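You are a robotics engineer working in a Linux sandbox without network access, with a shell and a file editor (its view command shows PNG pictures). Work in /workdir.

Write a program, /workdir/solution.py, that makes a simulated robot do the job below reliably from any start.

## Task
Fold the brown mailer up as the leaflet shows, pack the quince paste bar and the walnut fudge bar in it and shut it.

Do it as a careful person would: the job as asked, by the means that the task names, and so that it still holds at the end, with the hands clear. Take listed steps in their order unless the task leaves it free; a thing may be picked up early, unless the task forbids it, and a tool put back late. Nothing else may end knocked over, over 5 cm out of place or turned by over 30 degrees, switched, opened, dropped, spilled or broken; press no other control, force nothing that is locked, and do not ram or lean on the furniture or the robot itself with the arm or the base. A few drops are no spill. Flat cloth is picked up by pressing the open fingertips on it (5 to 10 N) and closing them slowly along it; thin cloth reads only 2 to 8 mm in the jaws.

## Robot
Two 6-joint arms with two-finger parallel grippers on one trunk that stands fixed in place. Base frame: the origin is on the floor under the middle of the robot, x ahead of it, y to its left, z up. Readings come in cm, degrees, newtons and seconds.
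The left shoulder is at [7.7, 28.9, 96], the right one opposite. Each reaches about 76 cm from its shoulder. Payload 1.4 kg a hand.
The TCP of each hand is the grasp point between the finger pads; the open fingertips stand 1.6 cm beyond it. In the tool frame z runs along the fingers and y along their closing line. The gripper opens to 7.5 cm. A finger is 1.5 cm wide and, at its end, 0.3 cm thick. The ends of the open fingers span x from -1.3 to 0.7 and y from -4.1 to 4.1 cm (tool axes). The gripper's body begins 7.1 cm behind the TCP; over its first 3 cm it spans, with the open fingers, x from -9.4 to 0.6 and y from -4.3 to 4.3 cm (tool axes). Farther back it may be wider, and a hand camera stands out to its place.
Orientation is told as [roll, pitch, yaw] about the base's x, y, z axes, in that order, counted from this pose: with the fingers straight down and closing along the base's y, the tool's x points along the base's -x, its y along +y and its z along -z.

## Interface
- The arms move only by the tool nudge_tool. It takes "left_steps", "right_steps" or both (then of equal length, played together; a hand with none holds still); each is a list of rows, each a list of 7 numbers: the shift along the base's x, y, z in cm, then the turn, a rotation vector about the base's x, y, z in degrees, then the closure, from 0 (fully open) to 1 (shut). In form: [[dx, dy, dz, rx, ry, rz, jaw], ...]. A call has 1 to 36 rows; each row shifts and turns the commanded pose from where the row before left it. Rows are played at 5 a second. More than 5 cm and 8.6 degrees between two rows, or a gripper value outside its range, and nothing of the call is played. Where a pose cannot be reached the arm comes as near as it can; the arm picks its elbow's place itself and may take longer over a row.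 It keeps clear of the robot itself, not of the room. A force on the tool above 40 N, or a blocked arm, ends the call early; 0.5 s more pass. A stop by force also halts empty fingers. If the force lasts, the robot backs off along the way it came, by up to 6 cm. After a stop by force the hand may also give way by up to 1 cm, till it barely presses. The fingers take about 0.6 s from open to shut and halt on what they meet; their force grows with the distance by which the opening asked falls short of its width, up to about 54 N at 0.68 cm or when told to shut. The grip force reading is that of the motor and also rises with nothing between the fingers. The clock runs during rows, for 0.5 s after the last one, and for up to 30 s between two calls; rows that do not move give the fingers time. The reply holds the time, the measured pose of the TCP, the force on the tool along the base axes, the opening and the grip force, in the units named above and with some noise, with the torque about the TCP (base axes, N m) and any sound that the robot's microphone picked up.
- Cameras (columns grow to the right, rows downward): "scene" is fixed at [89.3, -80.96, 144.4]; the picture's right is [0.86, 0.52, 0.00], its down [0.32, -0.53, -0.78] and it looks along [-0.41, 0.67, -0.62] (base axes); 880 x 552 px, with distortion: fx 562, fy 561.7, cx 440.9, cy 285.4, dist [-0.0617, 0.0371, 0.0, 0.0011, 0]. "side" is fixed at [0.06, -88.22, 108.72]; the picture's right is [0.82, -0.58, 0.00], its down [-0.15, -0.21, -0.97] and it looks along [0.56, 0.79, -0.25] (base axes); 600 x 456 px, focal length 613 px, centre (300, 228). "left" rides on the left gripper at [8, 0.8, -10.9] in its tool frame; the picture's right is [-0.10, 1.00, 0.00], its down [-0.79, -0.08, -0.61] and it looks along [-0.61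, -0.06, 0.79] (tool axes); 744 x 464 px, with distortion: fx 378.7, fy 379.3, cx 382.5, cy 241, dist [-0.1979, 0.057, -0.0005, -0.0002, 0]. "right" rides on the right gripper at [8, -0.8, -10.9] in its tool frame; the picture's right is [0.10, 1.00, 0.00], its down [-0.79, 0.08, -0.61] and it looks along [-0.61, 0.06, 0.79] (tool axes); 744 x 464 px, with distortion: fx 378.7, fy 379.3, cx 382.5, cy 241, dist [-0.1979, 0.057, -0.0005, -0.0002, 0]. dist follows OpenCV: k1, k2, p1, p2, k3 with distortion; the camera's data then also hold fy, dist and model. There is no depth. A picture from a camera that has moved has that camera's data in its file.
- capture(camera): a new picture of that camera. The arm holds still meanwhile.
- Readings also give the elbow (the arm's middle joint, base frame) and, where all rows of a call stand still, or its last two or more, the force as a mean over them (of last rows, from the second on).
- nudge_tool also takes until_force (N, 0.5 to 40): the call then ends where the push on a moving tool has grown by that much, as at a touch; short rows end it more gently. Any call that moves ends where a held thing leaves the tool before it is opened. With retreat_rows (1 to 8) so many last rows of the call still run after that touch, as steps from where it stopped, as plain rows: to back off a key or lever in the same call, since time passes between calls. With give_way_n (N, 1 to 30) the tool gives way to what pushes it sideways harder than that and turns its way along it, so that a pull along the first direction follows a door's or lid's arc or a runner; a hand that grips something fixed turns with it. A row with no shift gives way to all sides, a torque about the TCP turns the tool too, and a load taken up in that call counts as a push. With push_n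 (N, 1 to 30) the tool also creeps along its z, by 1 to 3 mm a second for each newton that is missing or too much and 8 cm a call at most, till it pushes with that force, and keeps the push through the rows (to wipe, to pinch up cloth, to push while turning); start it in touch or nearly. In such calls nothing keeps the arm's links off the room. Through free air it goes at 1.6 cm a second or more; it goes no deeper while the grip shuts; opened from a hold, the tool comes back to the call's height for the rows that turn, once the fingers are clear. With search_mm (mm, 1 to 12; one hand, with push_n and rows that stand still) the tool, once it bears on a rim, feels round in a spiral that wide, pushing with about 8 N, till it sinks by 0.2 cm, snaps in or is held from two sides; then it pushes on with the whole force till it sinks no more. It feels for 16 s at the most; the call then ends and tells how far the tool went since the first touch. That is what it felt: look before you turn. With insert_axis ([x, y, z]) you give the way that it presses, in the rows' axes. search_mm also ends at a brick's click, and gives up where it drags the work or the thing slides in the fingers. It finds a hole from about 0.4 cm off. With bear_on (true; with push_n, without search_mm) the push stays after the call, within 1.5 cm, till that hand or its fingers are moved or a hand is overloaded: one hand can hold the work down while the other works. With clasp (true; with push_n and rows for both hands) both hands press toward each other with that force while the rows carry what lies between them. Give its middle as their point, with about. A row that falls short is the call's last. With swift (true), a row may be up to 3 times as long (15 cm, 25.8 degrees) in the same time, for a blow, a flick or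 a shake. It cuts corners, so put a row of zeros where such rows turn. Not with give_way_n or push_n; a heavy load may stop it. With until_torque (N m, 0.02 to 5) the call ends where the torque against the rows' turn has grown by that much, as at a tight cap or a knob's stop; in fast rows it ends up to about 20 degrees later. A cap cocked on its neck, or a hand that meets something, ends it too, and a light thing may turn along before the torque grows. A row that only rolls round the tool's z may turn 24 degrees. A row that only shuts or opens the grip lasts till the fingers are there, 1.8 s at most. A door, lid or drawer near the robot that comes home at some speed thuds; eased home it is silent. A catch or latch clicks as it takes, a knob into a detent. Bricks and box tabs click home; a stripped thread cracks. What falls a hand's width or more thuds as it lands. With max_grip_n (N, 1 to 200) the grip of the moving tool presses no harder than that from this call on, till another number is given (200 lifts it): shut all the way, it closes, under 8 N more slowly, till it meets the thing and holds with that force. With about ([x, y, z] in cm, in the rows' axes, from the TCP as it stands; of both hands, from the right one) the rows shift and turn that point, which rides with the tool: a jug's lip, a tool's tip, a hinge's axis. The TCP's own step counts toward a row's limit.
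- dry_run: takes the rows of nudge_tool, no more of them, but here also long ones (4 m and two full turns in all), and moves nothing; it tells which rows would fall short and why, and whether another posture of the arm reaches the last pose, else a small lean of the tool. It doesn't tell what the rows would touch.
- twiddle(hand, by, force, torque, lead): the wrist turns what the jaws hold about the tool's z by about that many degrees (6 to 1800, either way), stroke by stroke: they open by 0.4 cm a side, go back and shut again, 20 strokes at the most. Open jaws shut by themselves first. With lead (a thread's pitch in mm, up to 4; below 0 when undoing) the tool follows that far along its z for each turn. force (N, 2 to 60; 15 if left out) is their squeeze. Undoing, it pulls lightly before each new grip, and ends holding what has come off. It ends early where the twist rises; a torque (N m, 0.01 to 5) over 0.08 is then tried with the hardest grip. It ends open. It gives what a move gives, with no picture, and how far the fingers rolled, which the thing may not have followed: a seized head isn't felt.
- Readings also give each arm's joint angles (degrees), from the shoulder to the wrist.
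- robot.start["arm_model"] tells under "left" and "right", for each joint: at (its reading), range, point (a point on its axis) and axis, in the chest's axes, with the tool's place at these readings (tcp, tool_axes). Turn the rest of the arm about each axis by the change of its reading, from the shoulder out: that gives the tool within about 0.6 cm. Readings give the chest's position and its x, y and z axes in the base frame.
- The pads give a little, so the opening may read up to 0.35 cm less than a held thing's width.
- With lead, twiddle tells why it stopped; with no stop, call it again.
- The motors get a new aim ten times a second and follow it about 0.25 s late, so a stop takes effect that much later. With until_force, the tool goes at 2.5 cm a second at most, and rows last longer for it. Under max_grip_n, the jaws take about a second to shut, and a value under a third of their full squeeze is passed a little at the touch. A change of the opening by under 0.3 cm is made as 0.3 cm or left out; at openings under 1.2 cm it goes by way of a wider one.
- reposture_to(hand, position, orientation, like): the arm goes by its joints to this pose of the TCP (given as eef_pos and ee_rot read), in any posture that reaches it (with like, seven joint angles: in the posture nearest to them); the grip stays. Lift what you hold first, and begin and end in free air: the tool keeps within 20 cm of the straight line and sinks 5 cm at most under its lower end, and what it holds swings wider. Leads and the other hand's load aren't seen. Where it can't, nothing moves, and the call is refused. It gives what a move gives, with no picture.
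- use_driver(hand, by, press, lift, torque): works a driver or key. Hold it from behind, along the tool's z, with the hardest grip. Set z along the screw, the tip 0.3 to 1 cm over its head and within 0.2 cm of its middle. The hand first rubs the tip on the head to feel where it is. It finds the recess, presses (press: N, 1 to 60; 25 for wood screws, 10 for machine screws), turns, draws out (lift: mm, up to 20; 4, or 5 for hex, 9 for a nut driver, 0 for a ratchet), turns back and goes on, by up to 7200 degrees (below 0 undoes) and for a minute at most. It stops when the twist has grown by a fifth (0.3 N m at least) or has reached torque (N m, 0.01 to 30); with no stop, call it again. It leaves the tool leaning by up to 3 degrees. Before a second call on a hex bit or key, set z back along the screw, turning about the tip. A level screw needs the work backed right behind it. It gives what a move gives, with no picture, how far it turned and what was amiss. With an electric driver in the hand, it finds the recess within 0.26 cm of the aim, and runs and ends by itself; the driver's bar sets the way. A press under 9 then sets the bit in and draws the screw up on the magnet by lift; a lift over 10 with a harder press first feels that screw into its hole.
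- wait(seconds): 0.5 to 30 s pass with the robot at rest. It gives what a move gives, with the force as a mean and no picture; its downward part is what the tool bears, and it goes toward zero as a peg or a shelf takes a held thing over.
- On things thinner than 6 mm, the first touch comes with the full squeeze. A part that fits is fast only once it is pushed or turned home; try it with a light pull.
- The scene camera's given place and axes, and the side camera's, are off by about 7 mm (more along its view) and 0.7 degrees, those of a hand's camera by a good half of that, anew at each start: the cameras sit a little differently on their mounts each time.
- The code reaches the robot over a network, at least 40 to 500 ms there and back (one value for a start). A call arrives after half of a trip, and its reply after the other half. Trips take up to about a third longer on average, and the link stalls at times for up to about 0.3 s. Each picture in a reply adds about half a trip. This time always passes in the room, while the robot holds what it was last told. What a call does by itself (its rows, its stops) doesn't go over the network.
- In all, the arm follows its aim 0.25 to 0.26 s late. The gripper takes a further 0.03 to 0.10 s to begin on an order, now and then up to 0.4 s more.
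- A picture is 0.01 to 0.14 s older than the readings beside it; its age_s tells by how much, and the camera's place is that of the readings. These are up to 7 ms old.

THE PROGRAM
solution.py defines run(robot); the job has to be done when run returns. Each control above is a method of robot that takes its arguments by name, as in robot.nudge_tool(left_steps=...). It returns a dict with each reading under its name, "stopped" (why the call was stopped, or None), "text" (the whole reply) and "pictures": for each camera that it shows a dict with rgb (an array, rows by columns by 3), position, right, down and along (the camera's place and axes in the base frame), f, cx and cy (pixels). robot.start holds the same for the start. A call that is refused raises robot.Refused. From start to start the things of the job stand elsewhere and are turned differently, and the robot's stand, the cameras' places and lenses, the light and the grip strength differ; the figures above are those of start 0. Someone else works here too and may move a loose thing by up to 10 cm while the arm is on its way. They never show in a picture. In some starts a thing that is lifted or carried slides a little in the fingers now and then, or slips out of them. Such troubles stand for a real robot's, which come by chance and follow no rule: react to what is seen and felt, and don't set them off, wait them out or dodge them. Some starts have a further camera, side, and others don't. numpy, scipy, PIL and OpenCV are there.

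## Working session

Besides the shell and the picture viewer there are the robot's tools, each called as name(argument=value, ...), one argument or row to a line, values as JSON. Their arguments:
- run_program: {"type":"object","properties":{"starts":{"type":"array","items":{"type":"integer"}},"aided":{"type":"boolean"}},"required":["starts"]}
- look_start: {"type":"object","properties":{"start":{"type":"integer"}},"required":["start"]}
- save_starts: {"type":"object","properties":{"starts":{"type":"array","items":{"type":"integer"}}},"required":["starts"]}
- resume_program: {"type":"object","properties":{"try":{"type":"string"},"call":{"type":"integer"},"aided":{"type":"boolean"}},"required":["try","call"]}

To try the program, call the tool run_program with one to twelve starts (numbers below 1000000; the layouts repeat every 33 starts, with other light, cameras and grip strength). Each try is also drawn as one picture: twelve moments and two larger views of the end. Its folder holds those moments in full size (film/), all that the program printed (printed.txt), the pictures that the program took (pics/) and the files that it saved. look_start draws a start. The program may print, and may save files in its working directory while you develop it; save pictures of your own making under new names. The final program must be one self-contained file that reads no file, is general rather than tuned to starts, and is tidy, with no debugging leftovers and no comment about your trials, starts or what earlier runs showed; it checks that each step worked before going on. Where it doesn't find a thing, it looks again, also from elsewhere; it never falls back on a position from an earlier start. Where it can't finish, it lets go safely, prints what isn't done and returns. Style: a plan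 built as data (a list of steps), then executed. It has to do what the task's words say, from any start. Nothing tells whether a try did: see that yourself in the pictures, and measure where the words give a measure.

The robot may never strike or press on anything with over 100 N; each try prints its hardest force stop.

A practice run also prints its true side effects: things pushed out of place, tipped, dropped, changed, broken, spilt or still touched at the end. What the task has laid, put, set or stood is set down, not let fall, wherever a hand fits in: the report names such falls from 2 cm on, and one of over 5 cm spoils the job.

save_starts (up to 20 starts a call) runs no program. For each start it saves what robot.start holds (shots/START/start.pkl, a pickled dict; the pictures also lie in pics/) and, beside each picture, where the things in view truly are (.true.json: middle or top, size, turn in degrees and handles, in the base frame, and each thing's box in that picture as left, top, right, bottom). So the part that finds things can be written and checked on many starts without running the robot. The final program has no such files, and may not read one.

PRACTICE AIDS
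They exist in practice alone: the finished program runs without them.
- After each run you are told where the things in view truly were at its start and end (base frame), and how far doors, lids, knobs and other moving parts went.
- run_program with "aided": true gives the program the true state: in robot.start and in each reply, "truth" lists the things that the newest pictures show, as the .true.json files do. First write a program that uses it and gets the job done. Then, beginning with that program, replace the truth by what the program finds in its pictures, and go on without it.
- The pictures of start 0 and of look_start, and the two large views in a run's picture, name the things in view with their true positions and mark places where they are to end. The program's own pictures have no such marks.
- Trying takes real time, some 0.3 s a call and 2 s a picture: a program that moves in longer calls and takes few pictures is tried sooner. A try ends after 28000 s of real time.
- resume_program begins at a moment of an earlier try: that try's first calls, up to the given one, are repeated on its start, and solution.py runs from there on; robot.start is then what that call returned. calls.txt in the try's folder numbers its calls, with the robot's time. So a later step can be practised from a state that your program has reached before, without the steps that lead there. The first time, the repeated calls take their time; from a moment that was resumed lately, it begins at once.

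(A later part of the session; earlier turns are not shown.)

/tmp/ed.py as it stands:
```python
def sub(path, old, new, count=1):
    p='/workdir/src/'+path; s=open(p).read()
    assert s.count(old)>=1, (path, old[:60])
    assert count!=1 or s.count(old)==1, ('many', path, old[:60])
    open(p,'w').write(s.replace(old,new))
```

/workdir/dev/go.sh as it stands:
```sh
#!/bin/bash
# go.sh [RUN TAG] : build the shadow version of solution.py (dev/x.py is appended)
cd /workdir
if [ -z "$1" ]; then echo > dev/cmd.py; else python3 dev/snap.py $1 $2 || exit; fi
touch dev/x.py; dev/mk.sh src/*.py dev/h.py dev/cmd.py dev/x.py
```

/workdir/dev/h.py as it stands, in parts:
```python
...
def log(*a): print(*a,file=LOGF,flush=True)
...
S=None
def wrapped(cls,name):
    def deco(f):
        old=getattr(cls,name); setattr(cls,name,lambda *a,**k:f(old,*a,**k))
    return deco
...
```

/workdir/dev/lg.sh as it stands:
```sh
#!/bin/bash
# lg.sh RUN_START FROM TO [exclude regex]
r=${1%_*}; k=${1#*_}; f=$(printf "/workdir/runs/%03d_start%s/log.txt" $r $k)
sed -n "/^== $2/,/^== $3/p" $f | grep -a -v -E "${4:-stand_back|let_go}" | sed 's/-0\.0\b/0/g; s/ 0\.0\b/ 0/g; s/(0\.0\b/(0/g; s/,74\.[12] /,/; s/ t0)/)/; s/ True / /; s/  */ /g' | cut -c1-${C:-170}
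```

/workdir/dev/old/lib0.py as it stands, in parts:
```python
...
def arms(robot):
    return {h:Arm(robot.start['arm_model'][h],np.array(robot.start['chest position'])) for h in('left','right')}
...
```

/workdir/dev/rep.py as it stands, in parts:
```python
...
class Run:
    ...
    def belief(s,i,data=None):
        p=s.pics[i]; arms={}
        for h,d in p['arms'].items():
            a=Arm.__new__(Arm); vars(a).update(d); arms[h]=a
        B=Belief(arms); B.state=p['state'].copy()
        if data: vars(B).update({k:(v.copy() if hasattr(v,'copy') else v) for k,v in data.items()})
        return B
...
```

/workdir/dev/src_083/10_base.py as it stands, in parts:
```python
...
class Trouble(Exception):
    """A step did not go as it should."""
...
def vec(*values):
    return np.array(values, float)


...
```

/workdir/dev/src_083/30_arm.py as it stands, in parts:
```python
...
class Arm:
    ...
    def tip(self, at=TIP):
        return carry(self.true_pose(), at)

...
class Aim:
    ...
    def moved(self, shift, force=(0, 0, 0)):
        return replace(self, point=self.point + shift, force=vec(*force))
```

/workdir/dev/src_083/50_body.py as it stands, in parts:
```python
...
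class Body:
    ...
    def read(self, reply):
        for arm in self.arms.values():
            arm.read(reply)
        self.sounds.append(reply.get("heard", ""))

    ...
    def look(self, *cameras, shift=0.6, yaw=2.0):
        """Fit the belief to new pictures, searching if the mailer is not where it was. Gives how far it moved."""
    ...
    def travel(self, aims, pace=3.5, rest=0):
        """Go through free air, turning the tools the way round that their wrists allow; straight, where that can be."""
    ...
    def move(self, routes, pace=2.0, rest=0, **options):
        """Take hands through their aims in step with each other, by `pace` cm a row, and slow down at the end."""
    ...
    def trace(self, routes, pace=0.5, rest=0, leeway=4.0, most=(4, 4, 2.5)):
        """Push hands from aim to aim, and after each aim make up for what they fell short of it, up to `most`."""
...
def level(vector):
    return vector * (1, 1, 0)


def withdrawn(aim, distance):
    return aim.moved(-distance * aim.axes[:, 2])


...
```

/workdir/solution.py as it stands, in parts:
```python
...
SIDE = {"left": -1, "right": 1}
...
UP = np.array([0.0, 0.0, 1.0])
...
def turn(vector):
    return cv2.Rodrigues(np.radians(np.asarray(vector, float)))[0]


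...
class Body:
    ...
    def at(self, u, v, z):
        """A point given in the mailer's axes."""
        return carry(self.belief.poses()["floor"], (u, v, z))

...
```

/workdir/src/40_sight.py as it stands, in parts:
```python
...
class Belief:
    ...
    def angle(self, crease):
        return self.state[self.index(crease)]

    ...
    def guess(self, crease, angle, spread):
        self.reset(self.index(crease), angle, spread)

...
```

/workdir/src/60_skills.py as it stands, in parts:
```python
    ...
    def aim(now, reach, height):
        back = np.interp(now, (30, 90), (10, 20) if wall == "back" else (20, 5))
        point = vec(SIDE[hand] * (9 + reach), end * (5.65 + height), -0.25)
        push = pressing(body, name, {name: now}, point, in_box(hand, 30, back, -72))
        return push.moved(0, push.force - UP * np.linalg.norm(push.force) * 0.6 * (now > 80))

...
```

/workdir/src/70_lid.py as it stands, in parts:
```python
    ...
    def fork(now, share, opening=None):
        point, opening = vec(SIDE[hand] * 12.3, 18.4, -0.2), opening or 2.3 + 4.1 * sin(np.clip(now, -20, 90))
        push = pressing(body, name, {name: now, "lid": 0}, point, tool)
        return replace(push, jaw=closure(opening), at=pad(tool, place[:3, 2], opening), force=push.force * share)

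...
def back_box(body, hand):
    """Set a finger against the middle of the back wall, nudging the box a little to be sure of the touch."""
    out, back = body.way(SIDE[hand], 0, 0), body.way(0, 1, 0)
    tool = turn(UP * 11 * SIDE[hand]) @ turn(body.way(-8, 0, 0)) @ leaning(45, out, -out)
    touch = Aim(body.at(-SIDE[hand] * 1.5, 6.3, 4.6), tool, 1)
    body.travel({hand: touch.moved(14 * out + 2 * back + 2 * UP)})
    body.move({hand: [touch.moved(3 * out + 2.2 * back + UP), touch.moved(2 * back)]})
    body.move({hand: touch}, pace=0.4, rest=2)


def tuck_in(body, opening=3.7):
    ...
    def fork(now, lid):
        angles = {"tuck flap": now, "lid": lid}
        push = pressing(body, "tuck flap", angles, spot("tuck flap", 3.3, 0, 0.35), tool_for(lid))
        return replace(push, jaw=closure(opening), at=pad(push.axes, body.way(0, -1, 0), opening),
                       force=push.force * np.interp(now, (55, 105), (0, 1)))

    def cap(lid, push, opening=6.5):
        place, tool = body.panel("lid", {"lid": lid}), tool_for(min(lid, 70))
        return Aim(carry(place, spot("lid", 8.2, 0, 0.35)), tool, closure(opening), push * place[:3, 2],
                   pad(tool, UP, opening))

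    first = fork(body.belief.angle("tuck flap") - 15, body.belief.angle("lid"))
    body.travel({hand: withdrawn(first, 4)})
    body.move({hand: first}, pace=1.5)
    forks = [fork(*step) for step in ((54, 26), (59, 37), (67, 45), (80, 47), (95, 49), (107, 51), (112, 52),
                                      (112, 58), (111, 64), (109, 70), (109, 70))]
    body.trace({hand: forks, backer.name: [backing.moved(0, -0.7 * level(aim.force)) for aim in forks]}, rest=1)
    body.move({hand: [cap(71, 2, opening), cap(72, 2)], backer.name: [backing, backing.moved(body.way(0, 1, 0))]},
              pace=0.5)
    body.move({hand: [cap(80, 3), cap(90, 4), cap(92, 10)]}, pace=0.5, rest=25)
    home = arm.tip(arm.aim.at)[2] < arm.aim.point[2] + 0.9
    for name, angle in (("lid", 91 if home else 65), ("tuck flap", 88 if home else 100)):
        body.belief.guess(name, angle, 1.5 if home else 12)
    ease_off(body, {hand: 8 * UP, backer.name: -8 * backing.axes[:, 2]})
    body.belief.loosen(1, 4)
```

View /workdir/view/s.jpg

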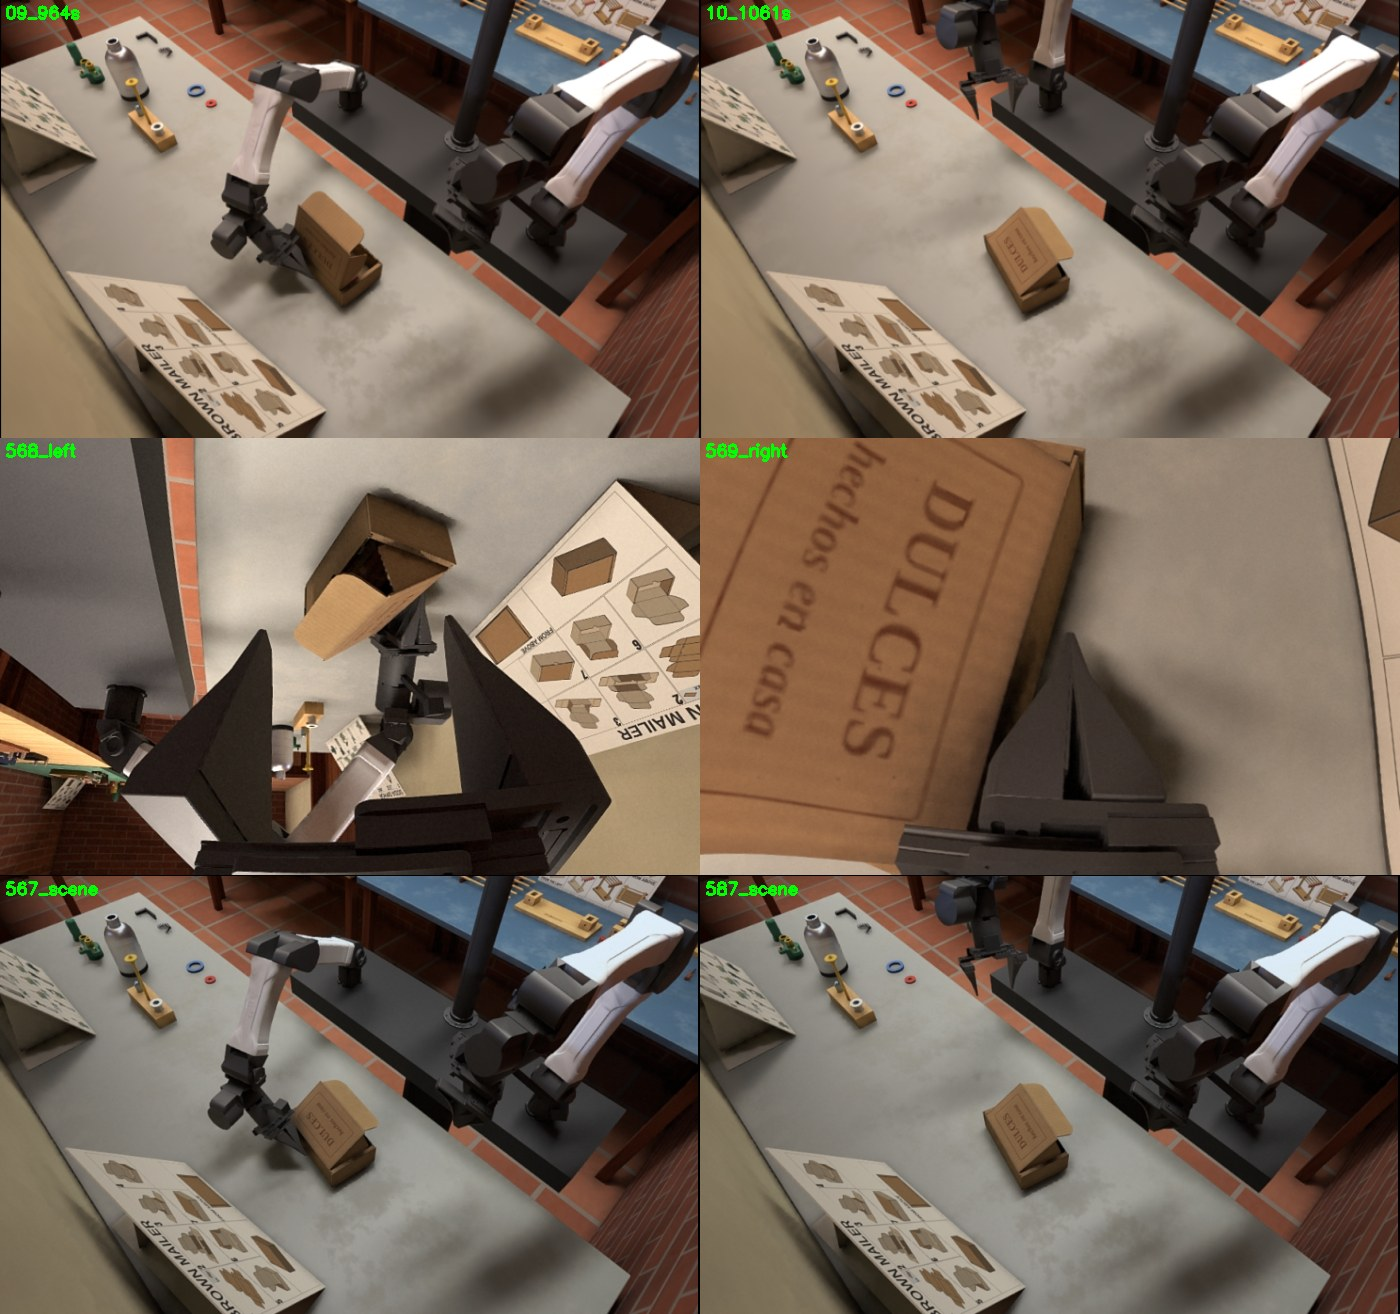

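```bash
cd /workdir
for f in runs/08[34]_start*/log.txt; do echo -n "$(echo $f | cut -d/ -f2 | sed 's/start//') "; sed -n '/^== 18.1/,/^== 18.2/p' $f | grep -a tuck_in | tail -7 | head -5 | sed -E 's/^ *[0-9]+ tuck_in [lr]//; s/ [lr]\([^)]*\)(e\([^)]*\))?(F\([^)]*\))?//; s/M\(.*//; s/F\([^)]*\)//; s/lid=/L/; s/tuck=/T/' | tr '\n' '|' | cut -c1-230; echo; done
```

```text
083_114 
083_122 (-0.2 -4.0 15.4)e(-0.2 0.3 0.5) L28 T76|(-0.0 -5.9 14.0)e(-0.0 -0.6 0.9) L40 T73|(0.8 -7.3 10.5)e(0.8 -2.0 -1.5) L64 |(0.9 -6.4 10.1)e(0.9 -1.5 -0.8) L67 |(1.1 -5.9 10.0)e(1.1 -1.5 -0.2) bwall=90 |

083_131 (0.2 -3.5 9.8)e(0.2 0.8 0.0) L56 T111 |(-0.2 -3.5 9.9)e(-0.2 1.2 1.1) L52 T114|(-0.4 -3.9 9.0)e(-0.4 1.0 1.3) L57|(-0.6 -4.9 7.3)e(-0.6 0.2 0.7) L68 T104|(-0.5 -4.8 7.2)e(-0.5 0.3 0.6) |

083_132 (-0.3 -3.9 9.8)e(-0.3 0.5 0.1) T106|(-0.3 -3.9 9.3)e(-0.3 0.8 0.6) L61 T108|(0.2 -4.2 8.5)e(0.2 0.8 0.9) |(0.3 -4.7 7.2)e(0.3 0.5 0.7) L70 T104|(0.4 -4.8 6.9)e(0.4 0.4 0.4) L72 T102|

083_133 (-0.2 -3.7 10.2)e(-0.2 0.7 0.5) T104|(-0.1 -3.8 9.3)e(-0.1 0.9 0.6) L60 T107|(0.4 -4.1 8.7)e(0.4 0.9 1.0) |(0.6 -4.5 7.5)e(0.6 0.6 0.9) L68 T104 Lwing=88|(0.7 -4.5 7.4)e(0.7 0.6 0.9) |

083_134 (-0.1 -3.0 10.4)e(-0.1 1.4 0.6) T122|(-0.5 -3.2 10.0)e(-0.5 1.5 1.3) L48 T125|(-0.7 -3.8 9.0)e(-0.7 1.1 1.4) L55 T122|(-0.6 -5.0 7.6)e(-0.6 0.2 1.1) L66 T110|(-0.3 -5.2 7.4)e(-0.3 -0.1 0.9) L68 T104|

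083_136 (-0.2 -3.7 9.7)e(-0.2 0.8 0.0) T111|(-0.0 -3.9 9.6)e(-0.0 0.9 1.0) |(0.5 -4.1 8.6)e(0.5 1.0 1.1) L60|(0.8 -4.6 7.3)e(0.8 0.6 0.9) L67|(0.8 -4.9 6.9)e(0.8 0.3 0.5) L70 T107|

083_139 (0.3 -3.8 10.0)e(0.3 0.7 0.3) T110|(0.3 -3.9 9.1)e(0.3 0.9 0.5) L61 T113|(0.1 -4.4 8.2)e(0.1 0.6 0.7) L66 T109|(-0.2 -4.7 7.0)e(-0.2 0.5 0.6) L70 T106|(-0.3 -4.8 6.9)e(-0.3 0.4 0.4) |

083_141 (0.4 -3.8 9.8)e(0.4 0.6 0.1) T114|(0.3 -3.8 9.2)e(0.3 0.9 0.6) L61|(-0.2 -4.2 8.5)e(-0.2 0.8 0.9) T112|(-0.4 -4.5 7.3)e(-0.4 0.7 0.8) L68|(-0.4 -4.7 7.0)e(-0.4 0.5 0.5) L70 T108|

083_143 (-0.3 -3.7 10.1)e(-0.3 0.7 0.4) T101 |(-0.2 -3.7 9.6)e(-0.2 1.0 1.0) T103|(0.3 -3.9 9.0)e(0.3 1.1 1.4) |(0.8 -4.8 6.9)e(0.8 0.4 0.4) L73|(0.7 -4.9 6.9)e(0.7 0.2 0.4) |

083_145 (-0.2 -3.5 10.1)e(-0.2 0.8 0.3) T113|(0.2 -3.5 9.9)e(0.2 1.2 1.1) L52|(0.4 -3.8 8.9)e(0.4 1.0 1.2) L56|(0.6 -4.9 7.3)e(0.6 0.2 0.6) L68 T104|(0.4 -4.8 7.1)e(0.4 0.3 0.5) |

083_156 (0.2 -3.8 9.7)e(0.2 0.6 0.0) T110|(-0.2 -3.4 9.8)e(-0.2 1.3 1.3) L52 T117|(-0.4 -3.9 8.9)e(-0.4 1.2 1.4) L57|(-0.6 -5.0 7.1)e(-0.6 0.2 0.7) L70 T103|(-0.6 -4.9 7.0)e(-0.6 0.3 0.6) |

084_114 (-0.1 -3.3 10.0)e(-0.1 0.9 0.2) L54 T120|(0.2 -3.2 10.0)e(0.2 1.4 1.2) L51 Rwing=88|(0.4 -3.8 9.3)e(0.4 1.1 1.5) L54|(0.6 -4.8 7.3)e(0.6 0.3 0.7) L67 T109|(0.4 -5.1 7.4)e(0.4 -0.0 0.8) T104|

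084_135 (0.2 -3.7 10.0)e(0.2 0.8 0.3) T112|(-0.2 -3.6 9.5)e(-0.2 1.1 0.9) L55 T115 |(-0.5 -3.9 8.8)e(-0.5 1.1 1.2) L58|(-0.6 -5.0 7.2)e(-0.6 0.2 0.7) L70 T103|(-0.6 -4.9 7.1)e(-0.6 0.3 0.7) |

084_137 (0.1 -3.9 9.7)e(0.1 0.7 0.2) T108|(0.1 -3.9 9.5)e(0.1 0.9 1.0) L58|(-0.3 -4.3 8.7)e(-0.3 0.8 1.2) L60|(-0.4 -4.8 6.9)e(-0.4 0.5 0.6) L70 T104|(-0.5 -4.9 6.8)e(-0.5 0.4 0.5) |

084_138 (0.3 -3.4 10.1)e(0.3 0.9 0.3) L53 T115|(-0.5 -3.1 9.9)e(-0.5 1.6 1.2) L49 T123|(-0.7 -3.6 9.0)e(-0.7 1.3 1.3) L54 T121|(-0.9 -5.2 7.2)e(-0.9 -0.1 0.7) L69 T104|(-0.6 -5.1 7.3)e(-0.6 -0.0 0.7) |

084_140 (0.3 -3.7 10.0)e(0.3 0.7 0.3) T115 |(-0.1 -3.7 9.4)e(-0.1 1.0 0.7) L56|(-0.3 -4.0 8.5)e(-0.3 0.9 0.9) L60|(-0.4 -4.6 7.5)e(-0.4 0.6 1.0) L67 T110|(-0.4 -5.1 6.8)e(-0.4 0.1 0.3) L72 T102|

084_142 (-0.2 -3.6 10.0)e(-0.2 0.8 0.3) T108 |(-0.0 -3.9 9.3)e(-0.0 0.9 0.7) L60|(0.4 -4.1 8.6)e(0.4 0.8 1.0) |(0.5 -4.6 7.2)e(0.5 0.5 0.7) L69 T104|(0.6 -4.7 7.0)e(0.6 0.4 0.6) |

084_144 (0.3 -3.8 9.8)e(0.3 0.6 0.1) T110|(0.2 -3.9 9.4)e(0.2 0.9 0.8) L59 T112|(-0.2 -4.2 8.5)e(-0.2 0.8 1.0) |(-0.3 -4.6 7.2)e(-0.3 0.6 0.8) L68 T110|(-0.3 -5.0 6.9)e(-0.3 0.2 0.4) L71 T103|

084_146 (-0.3 -3.8 9.7)e(-0.3 0.6 0.1) T111|(-0.3 -4.0 9.5)e(-0.3 0.8 0.9) L60|(-0.2 -4.5 8.2)e(-0.2 0.5 0.7) L67 T106|(0.2 -4.9 6.8)e(0.2 0.3 0.4) L72 T102 Rtop=93|(0.3 -4.9 6.8)e(0.3 0.3 0.4) |

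084_147 (0.2 -3.6 10.2)e(0.2 0.8 0.4) T110|(-0.1 -3.4 9.4)e(-0.1 1.3 0.8) T120|(-0.4 -3.7 8.8)e(-0.4 1.2 1.2) L57|(-0.5 -5.1 7.1)e(-0.5 0.1 0.6) L70 T103|(-0.4 -5.0 6.9)e(-0.4 0.2 0.4) |

084_151 (0.3 -3.5 10.4)e(0.3 0.5 0.3) T105 |(0.3 -3.6 9.6)e(0.3 0.7 0.5) L59 T109|(-0.2 -3.9 8.8)e(-0.2 0.7 0.8) |(-0.3 -4.3 7.5)e(-0.3 0.6 0.6) L67 T106|(-0.4 -4.5 7.3)e(-0.4 0.4 0.3) L69 T105|

084_160 (-0.2 -3.8 9.7)e(-0.2 0.6 -0.0) L58 T100|(-0.2 -3.8 9.6)e(-0.2 0.8 0.9) |(0.2 -4.2 8.8)e(0.2 0.8 1.2) L60|(0.5 -4.1 8.6)e(0.5 1.1 2.0) fwall=91 T105|(0.7 -4.1 8.5)e(0.7 1.0 2.0) |

084_163 (0.4 -3.6 10.1)e(0.4 0.7 0.3) T108|(0.2 -3.8 9.2)e(0.2 0.8 0.5) L60 T110 |(-0.3 -4.1 8.6)e(-0.3 0.8 0.9) |(-0.6 -4.6 7.5)e(-0.6 0.6 1.0) L67 T106|(-0.6 -4.8 7.1)e(-0.6 0.3 0.5) L70 T103|
```

```bash
cd /workdir && cat /tmp/ed.py; cp -r src dev/src_084; python3 - <<'E'
exec(open('/tmp/ed.py').read())
sub('70_lid.py','''    first = fork(body.belief.angle("tuck flap") - 15, body.belief.angle("lid"))
    body.travel({hand: withdrawn(first, 4)})
    body.move({hand: first}, pace=1.5)
    forks = [fork(*step) for step in ((54, 26), (59, 37), (67, 45), (80, 47), (95, 49), (107, 51), (112, 52),
                                      (112, 58), (111, 64), (109, 70), (109, 70))]
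    body.trace({hand: forks, backer.name: [backing.moved(0, -0.7 * level(aim.force)) for aim in forks]}, rest=1)
''','''    def goes_in(steps):
        """Follow pairs of angles. The hand stops short if the flap's end comes down on the front wall."""
        forks = [fork(*step) for step in steps]
        body.trace({hand: forks, backer.name: [backing.moved(0, -0.7 * level(aim.force)) for aim in forks]}, rest=1)
        return arm.tip(arm.aim.at)[2] < forks[-1].point[2] + 1.4

    tuck, lid = body.belief.angle("tuck flap"), body.belief.angle("lid")
    body.travel({hand: withdrawn(fork(tuck - 15, lid), 4)})
    body.move({hand: fork(tuck - 15, lid)}, pace=1.5)
    bend = np.maximum([(54, 26), (59, 37), (67, 45), (80, 47), (95, 49), (107, 51)], (tuck, min(lid, 52)))
    lower = vec((112, 52), (112, 58), (111, 64), (109, 70), (109, 70))
    if not any(map(goes_in, ([*bend, *lower], lower + (12, 0), lower + (24, 0)))):
        raise Trouble("the tuck flap does not go in")
''')
E
cat > dev/x.py <<'E'
@wrapped(Body,'trace')
def _(old,b,routes,*a,**k):
    r=old(b,routes,*a,**k)
    if S.tag.startswith('18'):
        import copy as _c
        keep={k:_c.deepcopy(v) for k,v in vars(b.belief).items() if k!='arms'}; fl={h:A.flaws.copy() for h,A in b.arms.items()}
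        b.belief.guess('lid',68,10); b.belief.guess('tuck flap',100,15)
        try: b.look(shift=1,yaw=4)
        except Trouble: log('  look failed')
        log('  PEEK lid %.0f/%.0f tuck %.0f/%.0f'%(b.belief.angle('lid'),S.angle('lid'),b.belief.angle('tuck flap'),S.angle('tuck flap')))
        vars(b.belief).update(keep)
        for h,A in b.arms.items(): A.flaws=fl[h]
    return r
E
sed -n '/^class Belief/,/def fit/p' src/40_sight.py | head -120; dev/go.sh 84_160 18.1
```

```text
def sub(path, old, new, count=1):
    p='/workdir/src/'+path; s=open(p).read()
    assert s.count(old)>=1, (path, old[:60])
    assert count!=1 or s.count(old)==1, ('many', path, old[:60])
    open(p,'w').write(s.replace(old,new))
class Belief:
    """What is known, and how well, of the arms' flaws, the scene camera, the mailer's place and its creases."""
    FLAWS = {"left": slice(0, 18), "right": slice(18, 36)}
    SCENE, PLACE, ANGLES = slice(36, 42), slice(42, 45), slice(45, 61)
    JITTER = {"left": slice(61, 67), "right": slice(67, 73), "scene": slice(73, 79)}

    def __init__(self, arms):
        self.arms = arms
        spread = np.r_[FLAW_SPREAD, FLAW_SPREAD, [0.8] * 6, [2, 2, 3], [0.2] * len(CREASES), [0.1] * 18]
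        self.state, self.doubt = np.zeros(len(spread)), np.diag(spread ** 2)
        self.jitter = 1.0
        self.loose = []             # the creases that may have moved unnoticed

    @property
    def place(self):
        return self.state[self.PLACE]

    def index(self, crease):
        return self.ANGLES.start + CREASES.index(crease)

    def angle(self, crease):
        return self.state[self.index(crease)]

    def spread(self, crease):
        return self.doubt[self.index(crease), self.index(crease)] ** 0.5

    def poses(self, state=None):
        state = self.state if state is None else state
        return panel_poses(state[self.PLACE], state[self.ANGLES])

    def reset(self, where, values, spread):
        """Forget some of the state and put a guess in its stead."""
        self.state[where] = values
        self.doubt[where, :] = self.doubt[:, where] = 0
        index = np.arange(len(self.state))[where]
        self.doubt[index, index] = np.square(spread)

    def guess(self, crease, angle, spread):
        self.reset(self.index(crease), angle, spread)

    def fix(self, crease, angle):
        self.guess(crease, angle, 0.3)
        self.loose = [name for name in self.loose if name != crease]

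    def loosen(self, shift, yaw):
        """Allow for the mailer's having moved, and its bent creases."""
        self.doubt[self.PLACE, self.PLACE] += np.diag(vec(shift, shift, yaw) ** 2)
        for crease in self.loose:
            self.doubt[self.index(crease), self.index(crease)] += 2 * (abs(self.angle(crease)) > 5)

    def settle(self):
        """Stop learning the errors of the arms and cameras, which the flat blank shows best."""
        self.reset(slice(0, 42), self.state[:42].copy(), 0.001)
        self.jitter, self.loose = 2.0, [crease for crease in CREASES if "top" not in crease]

    def camera_place(self, picture, state):
        jitter = shifted(state[self.JITTER[picture.camera]])
        if picture.camera not in HANDS:
            return picture.reading @ shifted(state[self.SCENE]) @ jitter
        flaws = state[self.FLAWS[picture.camera]]
        return picture.arm.correction(picture.arm.joints, flaws) @ picture.reading @ shifted(flaws[12:]) @ jitter

    def camera_slope(self, picture, state):
        """How the camera shifts and turns with each number of the state."""
        slope, numbers = np.zeros((6, len(state))), np.arange(len(state))
        here = self.camera_place(picture, state)
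        for i in np.r_[numbers[self.FLAWS.get(picture.camera, self.SCENE)], numbers[self.JITTER[picture.camera]]]:
            there = self.camera_place(picture, state + 0.1 * (numbers == i))
            slope[:, i] = 10 * np.r_[there[:3, 3] - here[:3, 3], np.radians(turn_between(here[:3, :3], there[:3, :3]))]
        return slope

    def find(self, pictures, span, steps):
        """Search around the believed place for the mailer as it is now folded."""
        poses, views = self.poses(), []
        to_floor = np.linalg.inv(poses["floor"])
        inner, outer = (np.vstack([carry(poses[name], (panel.rim + np.cross(panel.along, UP) * gap)[1::4])
                                   for name, panel in PANELS.items() if panel.reach > 2]) for gap in (-1.3, 1.6))
        flat = abs(self.state[self.ANGLES]).max() < 10
        for picture in pictures:
            free = np.array([not is_card(point) for point in carry(to_floor, outer)]) if flat \
                else sample(picture.outline(poses), picture.project(outer)) == 0
            views.append((picture, picture.card, carry(to_floor, inner[::2]), carry(to_floor, outer[free])))
        self.reset(self.PLACE, search(views, self.place, span, steps, 4)[0], (1, 1, 3))

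    def edge_slopes(self, picture, camera_slope, poses, points, owners, normals):
        """By how many pixels each edge point moves outward with each number of the state."""
        pixels = picture.project(points)
        pull = np.stack([((picture.project(points + 0.01 * axis) - pixels) * normals).sum(1) * 100
                         for axis in np.eye(3)], 1)
        slopes = -np.c_[pull, np.cross(points - picture.place[:3, 3], pull)] @ camera_slope
        slopes[:, self.PLACE] = np.c_[pull[:, :2], np.radians(np.cross(points - poses["floor"][:3, 3], pull)[:, 2])]
        for name in set(owners):
            own = owners == name
            for crease in hangs_on(name):
                pivot, axis = carry(poses[crease], PANELS[crease].pivot), poses[crease][:3, :3] @ PANELS[crease].axis
                slopes[own, self.index(crease)] = np.radians(np.cross(points[own] - pivot, pull[own]) @ axis)
        return slopes

    def fit(self, pictures):
084_start160 492
```

resume_program(
  try="084_start160",
  call=492,
  aided=true,
)

```text
start 160: the program ran to its end; ended at 1008 s after 32 calls; force stops 0; side effects: none; picture: runs/085_start160/film.png
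truly, at the start (base frame, cm): brown mailer middle [32.5, 0.9, 74.1], turned -91.0 degrees; quince paste bar middle [41.3, 28.5, 74.9], turned -173.0 degrees; brown mailer inside top [32.9, 0.9, 74.3], turned -91.0 degrees; walnut fudge bar middle [27.5, -36.7, 74.8], turned -40.0 degrees; brown mailer left outer wall middle [32.8, 13.3, 74.1], turned to -0.0 degrees (shut 90.0, open 0.0); brown mailer left wall top middle [32.9, 16.7, 74.1], turned to 0.0 degrees (shut 90.0, open 0.0); brown mailer left front ear middle [24.2, 12.6, 74.1], turned to -0.0 degrees (shut 90.0, open 0.0); brown mailer left back ear middle [41.3, 12.3, 74.1], turned to 0.0 degrees (shut 90.0, open 0.0); brown mailer front wall middle [23.9, 1.1, 74.1], turned to 0.0 degrees (shut 90.0, open 0.0); brown mailer left inner wall middle [32.9, 20.1, 74.1], turned to 0.0 degrees (shut 90.0, open 0.0); brown mailer right wall top middle [32.2, -14.8, 74.1], turned to 0.0 degrees (shut 90.0, open 0.0); brown mailer right outer wall middle [32.3, -11.5, 74.1], turned to -0.0 degrees (shut 90.0, open 0.0); brown mailer right inner wall middle [32.1, -18.2, 74.1], turned to 0.0 degrees (shut 90.0, open 0.0); brown mailer back wall middle [41.3, 0.8, 74.1], turned to -0.0 degrees (shut 90.0, open 0.0); brown mailer right front ear middle [23.7, -10.4, 74.1], turned to -0.0 degrees (shut 90.0, open 0.0); brown mailer right back ear middle [40.9, -10.7, 74.1], turned to 0.0 degrees (shut 90.0, open 0.0)
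truly, at the end (base frame, cm): brown mailer middle [40.1, -0.3, 74.1], turned -98.0 degrees; quince paste bar middle [40.7, -0.3, 75.2], turned 82.0 degrees; brown mailer inside top [40.5, -0.4, 74.3], turned -98.0 degrees; walnut fudge bar middle [39.9, -0.9, 77.0], turned 83.0 degrees; brown mailer right wall top middle [38.9, -9.3, 80.2], turned to 92.8 degrees (shut 90.0, open 0.0); brown mailer left wall top middle [41.3, 8.6, 80.2], turned to 93.0 degrees (shut 90.0, open 0.0); brown mailer right front ear middle [35.7, -8.8, 77.1], turned to 89.5 degrees (shut 90.0, open 0.0); brown mailer right outer wall middle [38.9, -9.6, 77.2], turned to 89.6 degrees (shut 90.0, open 0.0); brown mailer right lid wing middle [39.1, -8.5, 77.8], turned to 89.0 degrees (shut 90.0, open 0.0); brown mailer right inner wall middle [39.0, -8.9, 77.2], turned to 86.5 degrees (shut 90.0, open 0.0); brown mailer left front ear middle [38.2, 9.0, 77.1], turned to 89.5 degrees (shut 90.0, open 0.0); brown mailer right back ear middle [42.0, -9.7, 77.0], turned to 89.5 degrees (shut 90.0, open 0.0); brown mailer left outer wall middle [41.4, 8.9, 77.2], turned to 89.6 degrees (shut 90.0, open 0.0); brown mailer left lid wing middle [41.3, 7.8, 77.8], turned to 89.0 degrees (shut 90.0, open 0.0); brown mailer left inner wall middle [41.3, 8.2, 77.2], turned to 86.4 degrees (shut 90.0, open 0.0); brown mailer left back ear middle [44.4, 8.2, 77.0], turned to 89.5 degrees (shut 90.0, open 0.0)
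truly, parts that move: brown mailer left outer wall turns from 90 (shut) to 0 (open) degrees: -0 at the start, -0.2 to 90.4 on the way, 89.6 at the end; brown mailer left wall top turns from 90 (shut) to 0 (open) degrees: 0 at the start, 0 to 99.4 on the way, 93 at the end; brown mailer left front ear turns from 90 (shut) to 0 (open) degrees: -0 at the start, -19.7 to 155.3 on the way, 89.5 at the end; brown mailer left back ear turns from 90 (shut) to 0 (open) degrees: 0 at the start, -48.5 to 148.8 on the way, 89.5 at the end; brown mailer front wall turns from 90 (shut) to 0 (open) degrees: 0 at the start, 0 to 145.3 on the way, 89.3 at the end; brown mailer left inner wall turns from 90 (shut) to 0 (open) degrees: 0 at the start, 0 to 105.9 on the way, 86.4 at the end; brown mailer right wall top turns from 90 (shut) to 0 (open) degrees: 0 at the start, -1.3 to 98.4 on the way, 92.8 at the end; brown mailer right outer wall turns from 90 (shut) to 0 (open) degrees: -0 at the start, -0 to 90.5 on the way, 89.6 at the end
The mailer is folded, packed and shut.
END 18.1 call 524 t1008 cpu3 pics 12 M(40.1,-0.3,74.1 y-98 t0) err(0.4 -0.0 0.4) Ltop=90/93 Lin=90/86 Rtop=89/93
tries
```

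```bash
cd /workdir && C=190 dev/lg.sh 85_160 18.1 99 | tail -45; git -C /workdir status 2>/dev/null | head -3; sed -n '/^def tuck_in/,$p' src/70_lid.py
```

```text
== 18.1 shut the lid call 495 t952 M(39.6,-0.2,y-92) err(0.4 0 0.2) Ltop=90/93 Lin=90/86 Rtop=89/93
 496 back_box r(12.7 8.6 6.5) fwall=90 bwall=91 lid=15 tuck=50 Lfear=90 Lbear=90 Lout=90 Ltop=93 Lin=86 Lwing=87 Rfear=90 Rbear=90 Rout=90 Rtop=93 Rin=86 Rwing=89 M(39.6,-0.2,y-92)
 497 back_box r(-1.4 8.7 4.7) 
 498 back_box r(-1.3 6.6 4.1)e(0.2 0.3 -0.5) 
 look#0 501 slr 328/335 err(0.4 0 0.6) Ltop=90/93 Lin=90/86 Rtop=89/93 | 
 502 tuck_in l(-1.2 -0.8 23.0) 
 503 tuck_in l(0.1 0.1 19.1) 
 504 goes_in l(0.2 -2.3 17.1) r(-1.2 7.1 4.1) lid=25 tuck=56
 505 goes_in l(0.2 -4.2 15.0) r(-1.2 6.7 3.7) lid=36 tuck=62
 506 goes_in l(0.1 -5.5 12.9) r(-1.2 6.6 3.8) lid=46 tuck=68
 507 goes_in l(0 -5.6 11.9) r(-1.3 6.4 4.2) lid=50 tuck=75
 quince paste bar [40.8 -0.2 75.2] y83 t0
 walnut fudge bar [40. -0.8 77. ] y84 t0
 508 goes_in l(-0.3 -4.7 10.6) r(-1.4 6.6 4.5) lid=56 tuck=84 M(40.2,-0.2,y-97)
 509 goes_in l(-0.2 -3.8 10.4)e(-0.2 0.7 0.3)F(-1 -4 3) r(-1.3 6.5 4.5) tuck=101
 510 goes_in l(-0.2 -3.6 10.0)e(-0.2 0.8 0.2) r(-1.4 6.6 4.3) tuck=108
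 511 goes_in l(-0.1 -3.7 9.6)e(-0.1 1.0 0.9) r(-1.4 6.6 4.1) lid=58
 512 goes_in l(0.2 -4.3 8.6)e(0.2 0.7 0.9) r(-1.3 6.6 4.0) lid=61 tuck=105
 513 goes_in l(0.4 -4.6 7.4)e(0.4 0.6 0.9) r(-1.3 6.5 3.9) lid=67
 514 goes_in l(0.5 -4.8 7.4)e(0.5 0.4 0.9) r(-1.3 6.4 3.9) 
 look#1 517 slr 194/204 err(0.2 0 0.1) tuck=87/104 Ltop=90/93 Lin=90/86 Rtop=89/93 | 
 PEEK lid 67/68 tuck 87/104
 518 tuck_in l(-0.1 -2.2 9.1) r(-1.2 8.0 4.2) lid=72 tuck=102
 519 tuck_in l(-0.3 -2.8 6.4)F(-0 -1 13) lid=92 tuck=88 Lwing=89
 520 ease_off l(-0.3 -2.8 14.4) r(4.4 10.1 9.5) 
 look#2 524 slr 894/895 err(0.4 0 0.4) Ltop=90/93 Lin=90/86 Rtop=89/93 | 
The mailer is folded, packed and shut.
END 18.1 call 524 t1008 cpu3 pics 12 M(40.1,-0.3,y-98) err(0.4 0 0.4) Ltop=90/93 Lin=90/86 Rtop=89/93
tries 
def tuck_in(body, opening=3.7):
    """With one finger on the tuck flap and one on the lid, steer the flap inside the front wall and shut the lid."""
    hand = hand_toward(body.way(0, -1, 0))
    back_box(body, OTHER[hand])
    body.look(shift=1, yaw=4)
    out, arm, backer = body.way(SIDE[hand], 0, 0), body.arms[hand], body.arms[OTHER[hand]]
    backing = replace(backer.aim, point=backer.tip())

    def tool_for(lid):
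        return turn(body.way(max(lid - 34, 12), 0, 0)) @ leaning(18, out, out)

    def fork(now, lid):
        angles = {"tuck flap": now, "lid": lid}
        push = pressing(body, "tuck flap", angles, spot("tuck flap", 3.3, 0, 0.35), tool_for(lid))
        return replace(push, jaw=closure(opening), at=pad(push.axes, body.way(0, -1, 0), opening),
                       force=push.force * np.interp(now, (55, 105), (0, 1)))

    def cap(lid, push, opening=6.5):
        place, tool = body.panel("lid", {"lid": lid}), tool_for(min(lid, 70))
        return Aim(carry(place, spot("lid", 8.2, 0, 0.35)), tool, closure(opening), push * place[:3, 2],
                   pad(tool, UP, opening))

    def goes_in(steps):
        """Follow pairs of angles. The hand stops short if the flap's end comes down on the front wall."""
        forks = [fork(*step) for step in steps]
        body.trace({hand: forks, backer.name: [backing.moved(0, -0.7 * level(aim.force)) for aim in forks]}, rest=1)
        return arm.tip(arm.aim.at)[2] < forks[-1].point[2] + 1.4

    tuck, lid = body.belief.angle("tuck flap"), body.belief.angle("lid")
    body.travel({hand: withdrawn(fork(tuck - 15, lid), 4)})
    body.move({hand: fork(tuck - 15, lid)}, pace=1.5)
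    bend = np.maximum([(54, 26), (59, 37), (67, 45), (80, 47), (95, 49), (107, 51)], (tuck, min(lid, 52)))
    lower = vec((112, 52), (112, 58), (111, 64), (109, 70), (109, 70))
    if not any(map(goes_in, ([*bend, *lower], lower + (12, 0), lower + (24, 0)))):
        raise Trouble("the tuck flap does not go in")
    body.move({hand: [cap(71, 2, opening), cap(72, 2)], backer.name: [backing, backing.moved(body.way(0, 1, 0))]},
              pace=0.5)
    body.move({hand: [cap(80, 3), cap(90, 4), cap(92, 10)]}, pace=0.5, rest=25)
    home = arm.tip(arm.aim.at)[2] < arm.aim.point[2] + 0.9
    for name, angle in (("lid", 91 if home else 65), ("tuck flap", 88 if home else 100)):
        body.belief.guess(name, angle, 1.5 if home else 12)
    ease_off(body, {hand: 8 * UP, backer.name: -8 * backing.axes[:, 2]})
    body.belief.loosen(1, 4)
```

```bash
cd /workdir && echo > dev/x.py && python3 - <<'E'
exec(open('/tmp/ed.py').read())
sub('70_lid.py','turn(UP * 11 * SIDE[hand])','turn(UP * 17 * SIDE[hand])')
E
dev/go.sh 84_160 18.1 && sed -i 's/(\[\*bend, \*lower\], lower + (12, 0), lower + (24, 0))/([*bend[:-1], *(lower - (20, 0))], lower - (8, 0), lower + (4, 0))/' solution.py && grep -n "bend\[:-1\]" solution.py
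```

```text
084_start160 492
1829:    if not any(map(goes_in, ([*bend[:-1], *(lower - (20, 0))], lower - (8, 0), lower + (4, 0)))):
```

resume_program(
  try="084_start160",
  call=492,
  aided=true,
)

```text
start 160: the program ran to its end; ended at 1101 s after 78 calls; force stops 0; side effects: none; picture: runs/086_start160/film.png
truly, at the start (base frame, cm): brown mailer middle [32.5, 0.9, 74.1], turned -91.0 degrees; quince paste bar middle [41.3, 28.5, 74.9], turned -173.0 degrees; brown mailer inside top [32.9, 0.9, 74.3], turned -91.0 degrees; walnut fudge bar middle [27.5, -36.7, 74.8], turned -40.0 degrees; brown mailer left outer wall middle [32.8, 13.3, 74.1], turned to -0.0 degrees (shut 90.0, open 0.0); brown mailer left wall top middle [32.9, 16.7, 74.1], turned to 0.0 degrees (shut 90.0, open 0.0); brown mailer left front ear middle [24.2, 12.6, 74.1], turned to -0.0 degrees (shut 90.0, open 0.0); brown mailer left back ear middle [41.3, 12.3, 74.1], turned to 0.0 degrees (shut 90.0, open 0.0); brown mailer front wall middle [23.9, 1.1, 74.1], turned to 0.0 degrees (shut 90.0, open 0.0); brown mailer left inner wall middle [32.9, 20.1, 74.1], turned to 0.0 degrees (shut 90.0, open 0.0); brown mailer right wall top middle [32.2, -14.8, 74.1], turned to 0.0 degrees (shut 90.0, open 0.0); brown mailer right outer wall middle [32.3, -11.5, 74.1], turned to -0.0 degrees (shut 90.0, open 0.0); brown mailer right inner wall middle [32.1, -18.2, 74.1], turned to 0.0 degrees (shut 90.0, open 0.0); brown mailer back wall middle [41.3, 0.8, 74.1], turned to -0.0 degrees (shut 90.0, open 0.0); brown mailer right front ear middle [23.7, -10.4, 74.1], turned to -0.0 degrees (shut 90.0, open 0.0); brown mailer right back ear middle [40.9, -10.7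, 74.1], turned to 0.0 degrees (shut 90.0, open 0.0)
truly, at the end (base frame, cm): brown mailer middle [42.3, -0.7, 74.1], turned -95.0 degrees; quince paste bar middle [42.8, -0.6, 75.2], turned 84.0 degrees; walnut fudge bar middle [42.1, -1.3, 77.0], turned 85.0 degrees; brown mailer right lid wing middle [41.3, -8.8, 81.6], turned to 88.7 degrees (shut 90.0, open 0.0); brown mailer right wall top middle [41.5, -9.6, 80.2], turned to 92.8 degrees (shut 90.0, open 0.0); brown mailer left lid wing middle [42.8, 7.6, 81.6], turned to 88.1 degrees (shut 90.0, open 0.0); brown mailer tuck flap middle [36.3, -0.1, 85.7], turned to 52.4 degrees (shut 90.0, open 0.0); brown mailer left wall top middle [43.2, 8.3, 80.2], turned to 92.9 degrees (shut 90.0, open 0.0); brown mailer right outer wall middle [41.5, -10.0, 77.2], turned to 89.6 degrees (shut 90.0, open 0.0); brown mailer left outer wall middle [43.2, 8.7, 77.2], turned to 89.6 degrees (shut 90.0, open 0.0); brown mailer left inner wall middle [43.1, 7.9, 77.2], turned to 86.4 degrees (shut 90.0, open 0.0); brown mailer lid middle [43.3, -0.7, 83.4], turned to 53.9 degrees (shut 90.0, open 0.0); brown mailer front wall middle [36.8, -0.2, 77.2], turned to 90.9 degrees (shut 90.0, open 0.0); brown mailer back wall middle [47.9, -1.2, 77.2], turned to 91.2 degrees (shut 90.0, open 0.0)
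truly, parts that move: brown mailer left outer wall turns from 90 (shut) to 0 (open) degrees: -0 at the start, -0 to 89.6 on the way, 89.6 at the end; brown mailer left wall top turns from 90 (shut) to 0 (open) degrees: 0 at the start, 0 to 93 on the way, 92.9 at the end; brown mailer left front ear turns from 90 (shut) to 0 (open) degrees: -0 at the start, -0 to -0 on the way, -0 at the end; brown mailer left back ear turns from 90 (shut) to 0 (open) degrees: 0 at the start, 0 to 0 on the way, 0 at the end; brown mailer front wall turns from 90 (shut) to 0 (open) degrees: 0 at the start, 0 to 91.3 on the way, 90.9 at the end; brown mailer left inner wall turns from 90 (shut) to 0 (open) degrees: 0 at the start, 0 to 86.4 on the way, 86.4 at the end; brown mailer right wall top turns from 90 (shut) to 0 (open) degrees: 0 at the start, 0 to 92.8 on the way, 92.8 at the end; brown mailer right outer wall turns from 90 (shut) to 0 (open) degrees: -0 at the start, -0 to 89.6 on the way, 89.6 at the end
Not done: shut the lid
END 18.3 call 570 t1101 cpu6 pics 21 M(42.3,-0.7,74.1 y-95 t0) err(0.5 -0.0 -0.0) fwall=85/91 Ltop=90/93 Lin=90/86 Rtop=89/93 Rwing=94/89
tries 18.2 18.3
```

```bash
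cd /workdir && C=150 dev/lg.sh 86_160 18.1 99 | tail -n +3 | head -60
```

```text
 497 back_box r(-1.4 8.8 4.6)e(0.1 0.5 0) 
 498 back_box r(-1.2 6.4 3.9)e(0.3 0.1 -0.7) 
 look#0 501 slr 331/341 err(0.4 0 0.3) Ltop=90/93 Lin=90/86 Rtop=89/93 | 
 502 tuck_in l(-1.3 -0.8 23.0) 
 503 tuck_in l(0 0.1 19.2) 
 504 goes_in l(0.1 -2.3 17.2) r(-0.9 6.7 3.8) lid=25 tuck=54
 505 goes_in l(0.1 -4.2 15.1) r(-1.0 6.3 3.2)e(0.1 -0.2 -0.7) lid=36 tuck=62
 506 goes_in l(0.1 -5.5 13.0) r(-1.2 6.3 4.0) lid=46 tuck=66
 507 goes_in l(0 -5.5 12.1) r(-1.3 6.3 4.7)e(-0.2 -0.2 0.8) lid=49 tuck=74
 quince paste bar [40.9 -0.2 75.2] y86 t0
 walnut fudge bar [40.2 -0.9 77. ] y87 t0
 508 goes_in l(0 -4.7 10.7) r(-1.3 6.3 4.2) lid=55 tuck=84 M(40.3,-0.3,y-92)
 509 goes_in l(0 -4.9 10.2) r(-1.1 6.4 3.9) lid=58
 510 goes_in l(0 -5.4 9.5) r(-1.1 6.4 3.9) lid=62 tuck=79
 511 goes_in l(0.1 -5.9 8.4) r(-1.1 6.4 3.8) lid=68 tuck=73
 512 goes_in l(0.1 -6.2 7.2) r(-1.1 6.4 3.8) lid=74 tuck=69
 513 goes_in l(0 -6.2 6.9) r(-1.1 6.4 3.8) lid=76
 514 tuck_in l(-0.2 -2.8 8.3)e(-0.2 -0.6 -0.7) r(-1.1 7.7 4.0) lid=79 tuck=60
 515 tuck_in l(-0.2 -2.9 7.3)e(-0.2 -0.2 1.1)F(-3 -6 20) fwall=91 lid=86 tuck=54 Lwing=89
 516 ease_off l(-0.2 -3.1 15.3) r(4.3 10.4 9.7) lid=53
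 look#1 520 slr 846/849 err(0.4 0 0.4) fwall=86/91 Ltop=90/93 Lin=90/86 Rtop=89/93 Rwing=94/89 | 
== 18.2 shut the lid call 520 t1003 M(40.4,-0.3,y-93) err(0.4 0 0.4) fwall=86/91 Ltop=90/93 Lin=90/86 Rtop=89/93 Rwing=94/89
 521 back_box r(12.7 8.5 6.5) 
 522 back_box r(-1.3 8.7 4.4) 
 523 back_box r(-1.2 6.4 3.8)e(0.3 0.1 -0.8) 
 look#2 526 slr 339/360 err(0.4 0.1 0.4) fwall=85/91 Ltop=90/93 Lin=90/86 Rtop=89/93 Rwing=94/89 | 
 527 tuck_in l(-1.0 -8.1 16.5) 
 528 tuck_in l(0.2 -7.0 12.9) 
 529 goes_in l(0.1 -6.8 12.1) r(-1.0 6.7 3.5) 
 530 goes_in l(0.1 -6.9 11.7) r(-1.0 6.2 3.1)e(0.1 -0.3 -0.7) lid=56
 531 goes_in l(-0.1 -6.7 10.9)e(-0.1 -0.4 -0.4) r(-1.2 6.3 3.8) lid=58 tuck=58
 quince paste bar [41.7 -0.3 75.2] y86 t0
 walnut fudge bar [41. -1. 77.] y87 t0
 532 goes_in l(0 -5.5 10.8) r(-1.3 6.4 4.3) tuck=63 M(41.2,-0.4,y-94)
 533 goes_in l(0 -4.9 10.3)e(0 0.5 0.3) r(-1.4 6.5 4.2) lid=60 tuck=75
 534 goes_in l(0 -5.1 10.0) r(-1.2 6.6 3.9) lid=62 tuck=70
 535 goes_in l(0 -5.4 9.4)e(0 0.4 0.4) r(-1.2 6.5 3.7)F(-2 5 1) lid=65
 536 goes_in l(0.1 -5.8 8.3)e(0.1 0.3 0.4) r(-1.1 6.4 3.7) lid=71 tuck=67
 537 goes_in l(0.1 -6.2 7.1) r(-1.1 6.4 3.7) lid=77 tuck=64
 538 goes_in l(0.1 -6.3 6.9) r(-1.0 6.2 3.8) 
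 539 tuck_in l(-0.3 -3.1 8.0)e(-0.3 -0.7 -0.9) r(-1.1 7.6 3.9) lid=80 tuck=56
 540 tuck_in l(-0.1 -2.8 7.2)e(-0.1 0 1.1)F(-3 -5 18) lid=86 tuck=54
 541 ease_off l(-0.2 -2.9 15.2) r(4.3 10.3 9.6)F(2 -6 1) lid=54
 look#3 545 slr 842/848 err(0.5 -0.1 0.2) fwall=85/91 Ltop=90/93 Lin=90/86 Rtop=89/93 Rwing=94/89 | 
== 18.3 shut the lid call 545 t1052 M(41.4,-0.5,y-94) err(0.5 -0.1 0.2) fwall=85/91 Ltop=90/93 Lin=90/86 Rtop=89/93 Rwing=94/89
 546 back_box r(12.6 8.6 6.6) 
 547 back_box r(-1.4 8.7 4.5) 
 548 back_box r(-1.2 6.5 3.8)e(0.3 0.2 -0.8) 
 look#4 551 slr 309/327 err(0.4 0 0.3) fwall=85/91 Ltop=90/93 Lin=90/86 Rtop=89/93 Rwing=94/89 | 
 552 tuck_in l(-1.0 -8.1 16.4) 
 553 tuck_in l(0.1 -7.0 12.8) 
 554 goes_in l(0 -6.9 12.0) r(-1.1 7.1 3.8)e(0 0.5 0) 
 555 goes_in l(0.1 -6.7 11.8) r(-1.0 6.0 2.7)e(0.2 -0.5 -1.1) 
 556 goes_in l(0.1 -6.6 11.3) r(-1.1 6.4 3.9) lid=57 tuck=56
 quince paste bar [42.8 -0.5 75.2] y84 t0
 walnut fudge bar [42. -1.2 77. ] y85 t0
 557 goes_in l(-0.1 -5.7 10.5) r(-1.3 6.4 4.4)e(-0.1 -0.1 0.6) lid=61 tuck=60 M(42.2,-0.6,y-95)
 558 goes_in l(-0.1 -5.0 10.2) r(-1.3 6.6 4.3) tuck=74
 559 goes_in l(-0.1 -5.1 9.9) r(-1.3 6.6 3.9) lid=63 tuck=72
 560 goes_in l(0 -5.4 9.5)e(0 0.5 0.4) r(-1.2 6.5 3.6) lid=65 tuck=70
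```

```bash
cd /workdir && python3 - <<'E'
exec(open('/tmp/ed.py').read())
sub('70_lid.py','body.at(-SIDE[hand] * 1.5, 6.3, 4.6)','body.at(-SIDE[hand] * 1.5, 5.2, 4.6)')
sub('70_lid.py','''    body.travel({hand: touch.moved(14 * out + 2 * back + 2 * UP)})
    body.move({hand: [touch.moved(3 * out + 2.2 * back + UP), touch.moved(2 * back)]})''','''    body.travel({hand: touch.moved(14 * out + 3 * back + 2 * UP)})
    body.move({hand: [touch.moved(3 * out + 3.2 * back + UP), touch.moved(3 * back)]})''')
E
dev/go.sh 84_160 18.1 && sed -i 's/(\[\*bend, \*lower\], lower + (12, 0), lower + (24, 0))/([*bend[:-1], *(lower - (15, 0))], lower - (3, 0), lower + (9, 0))/' solution.py && grep -n "bend\[:-1\]" solution.py
```

```text
084_start160 492
1829:    if not any(map(goes_in, ([*bend[:-1], *(lower - (15, 0))], lower - (3, 0), lower + (9, 0)))):
```

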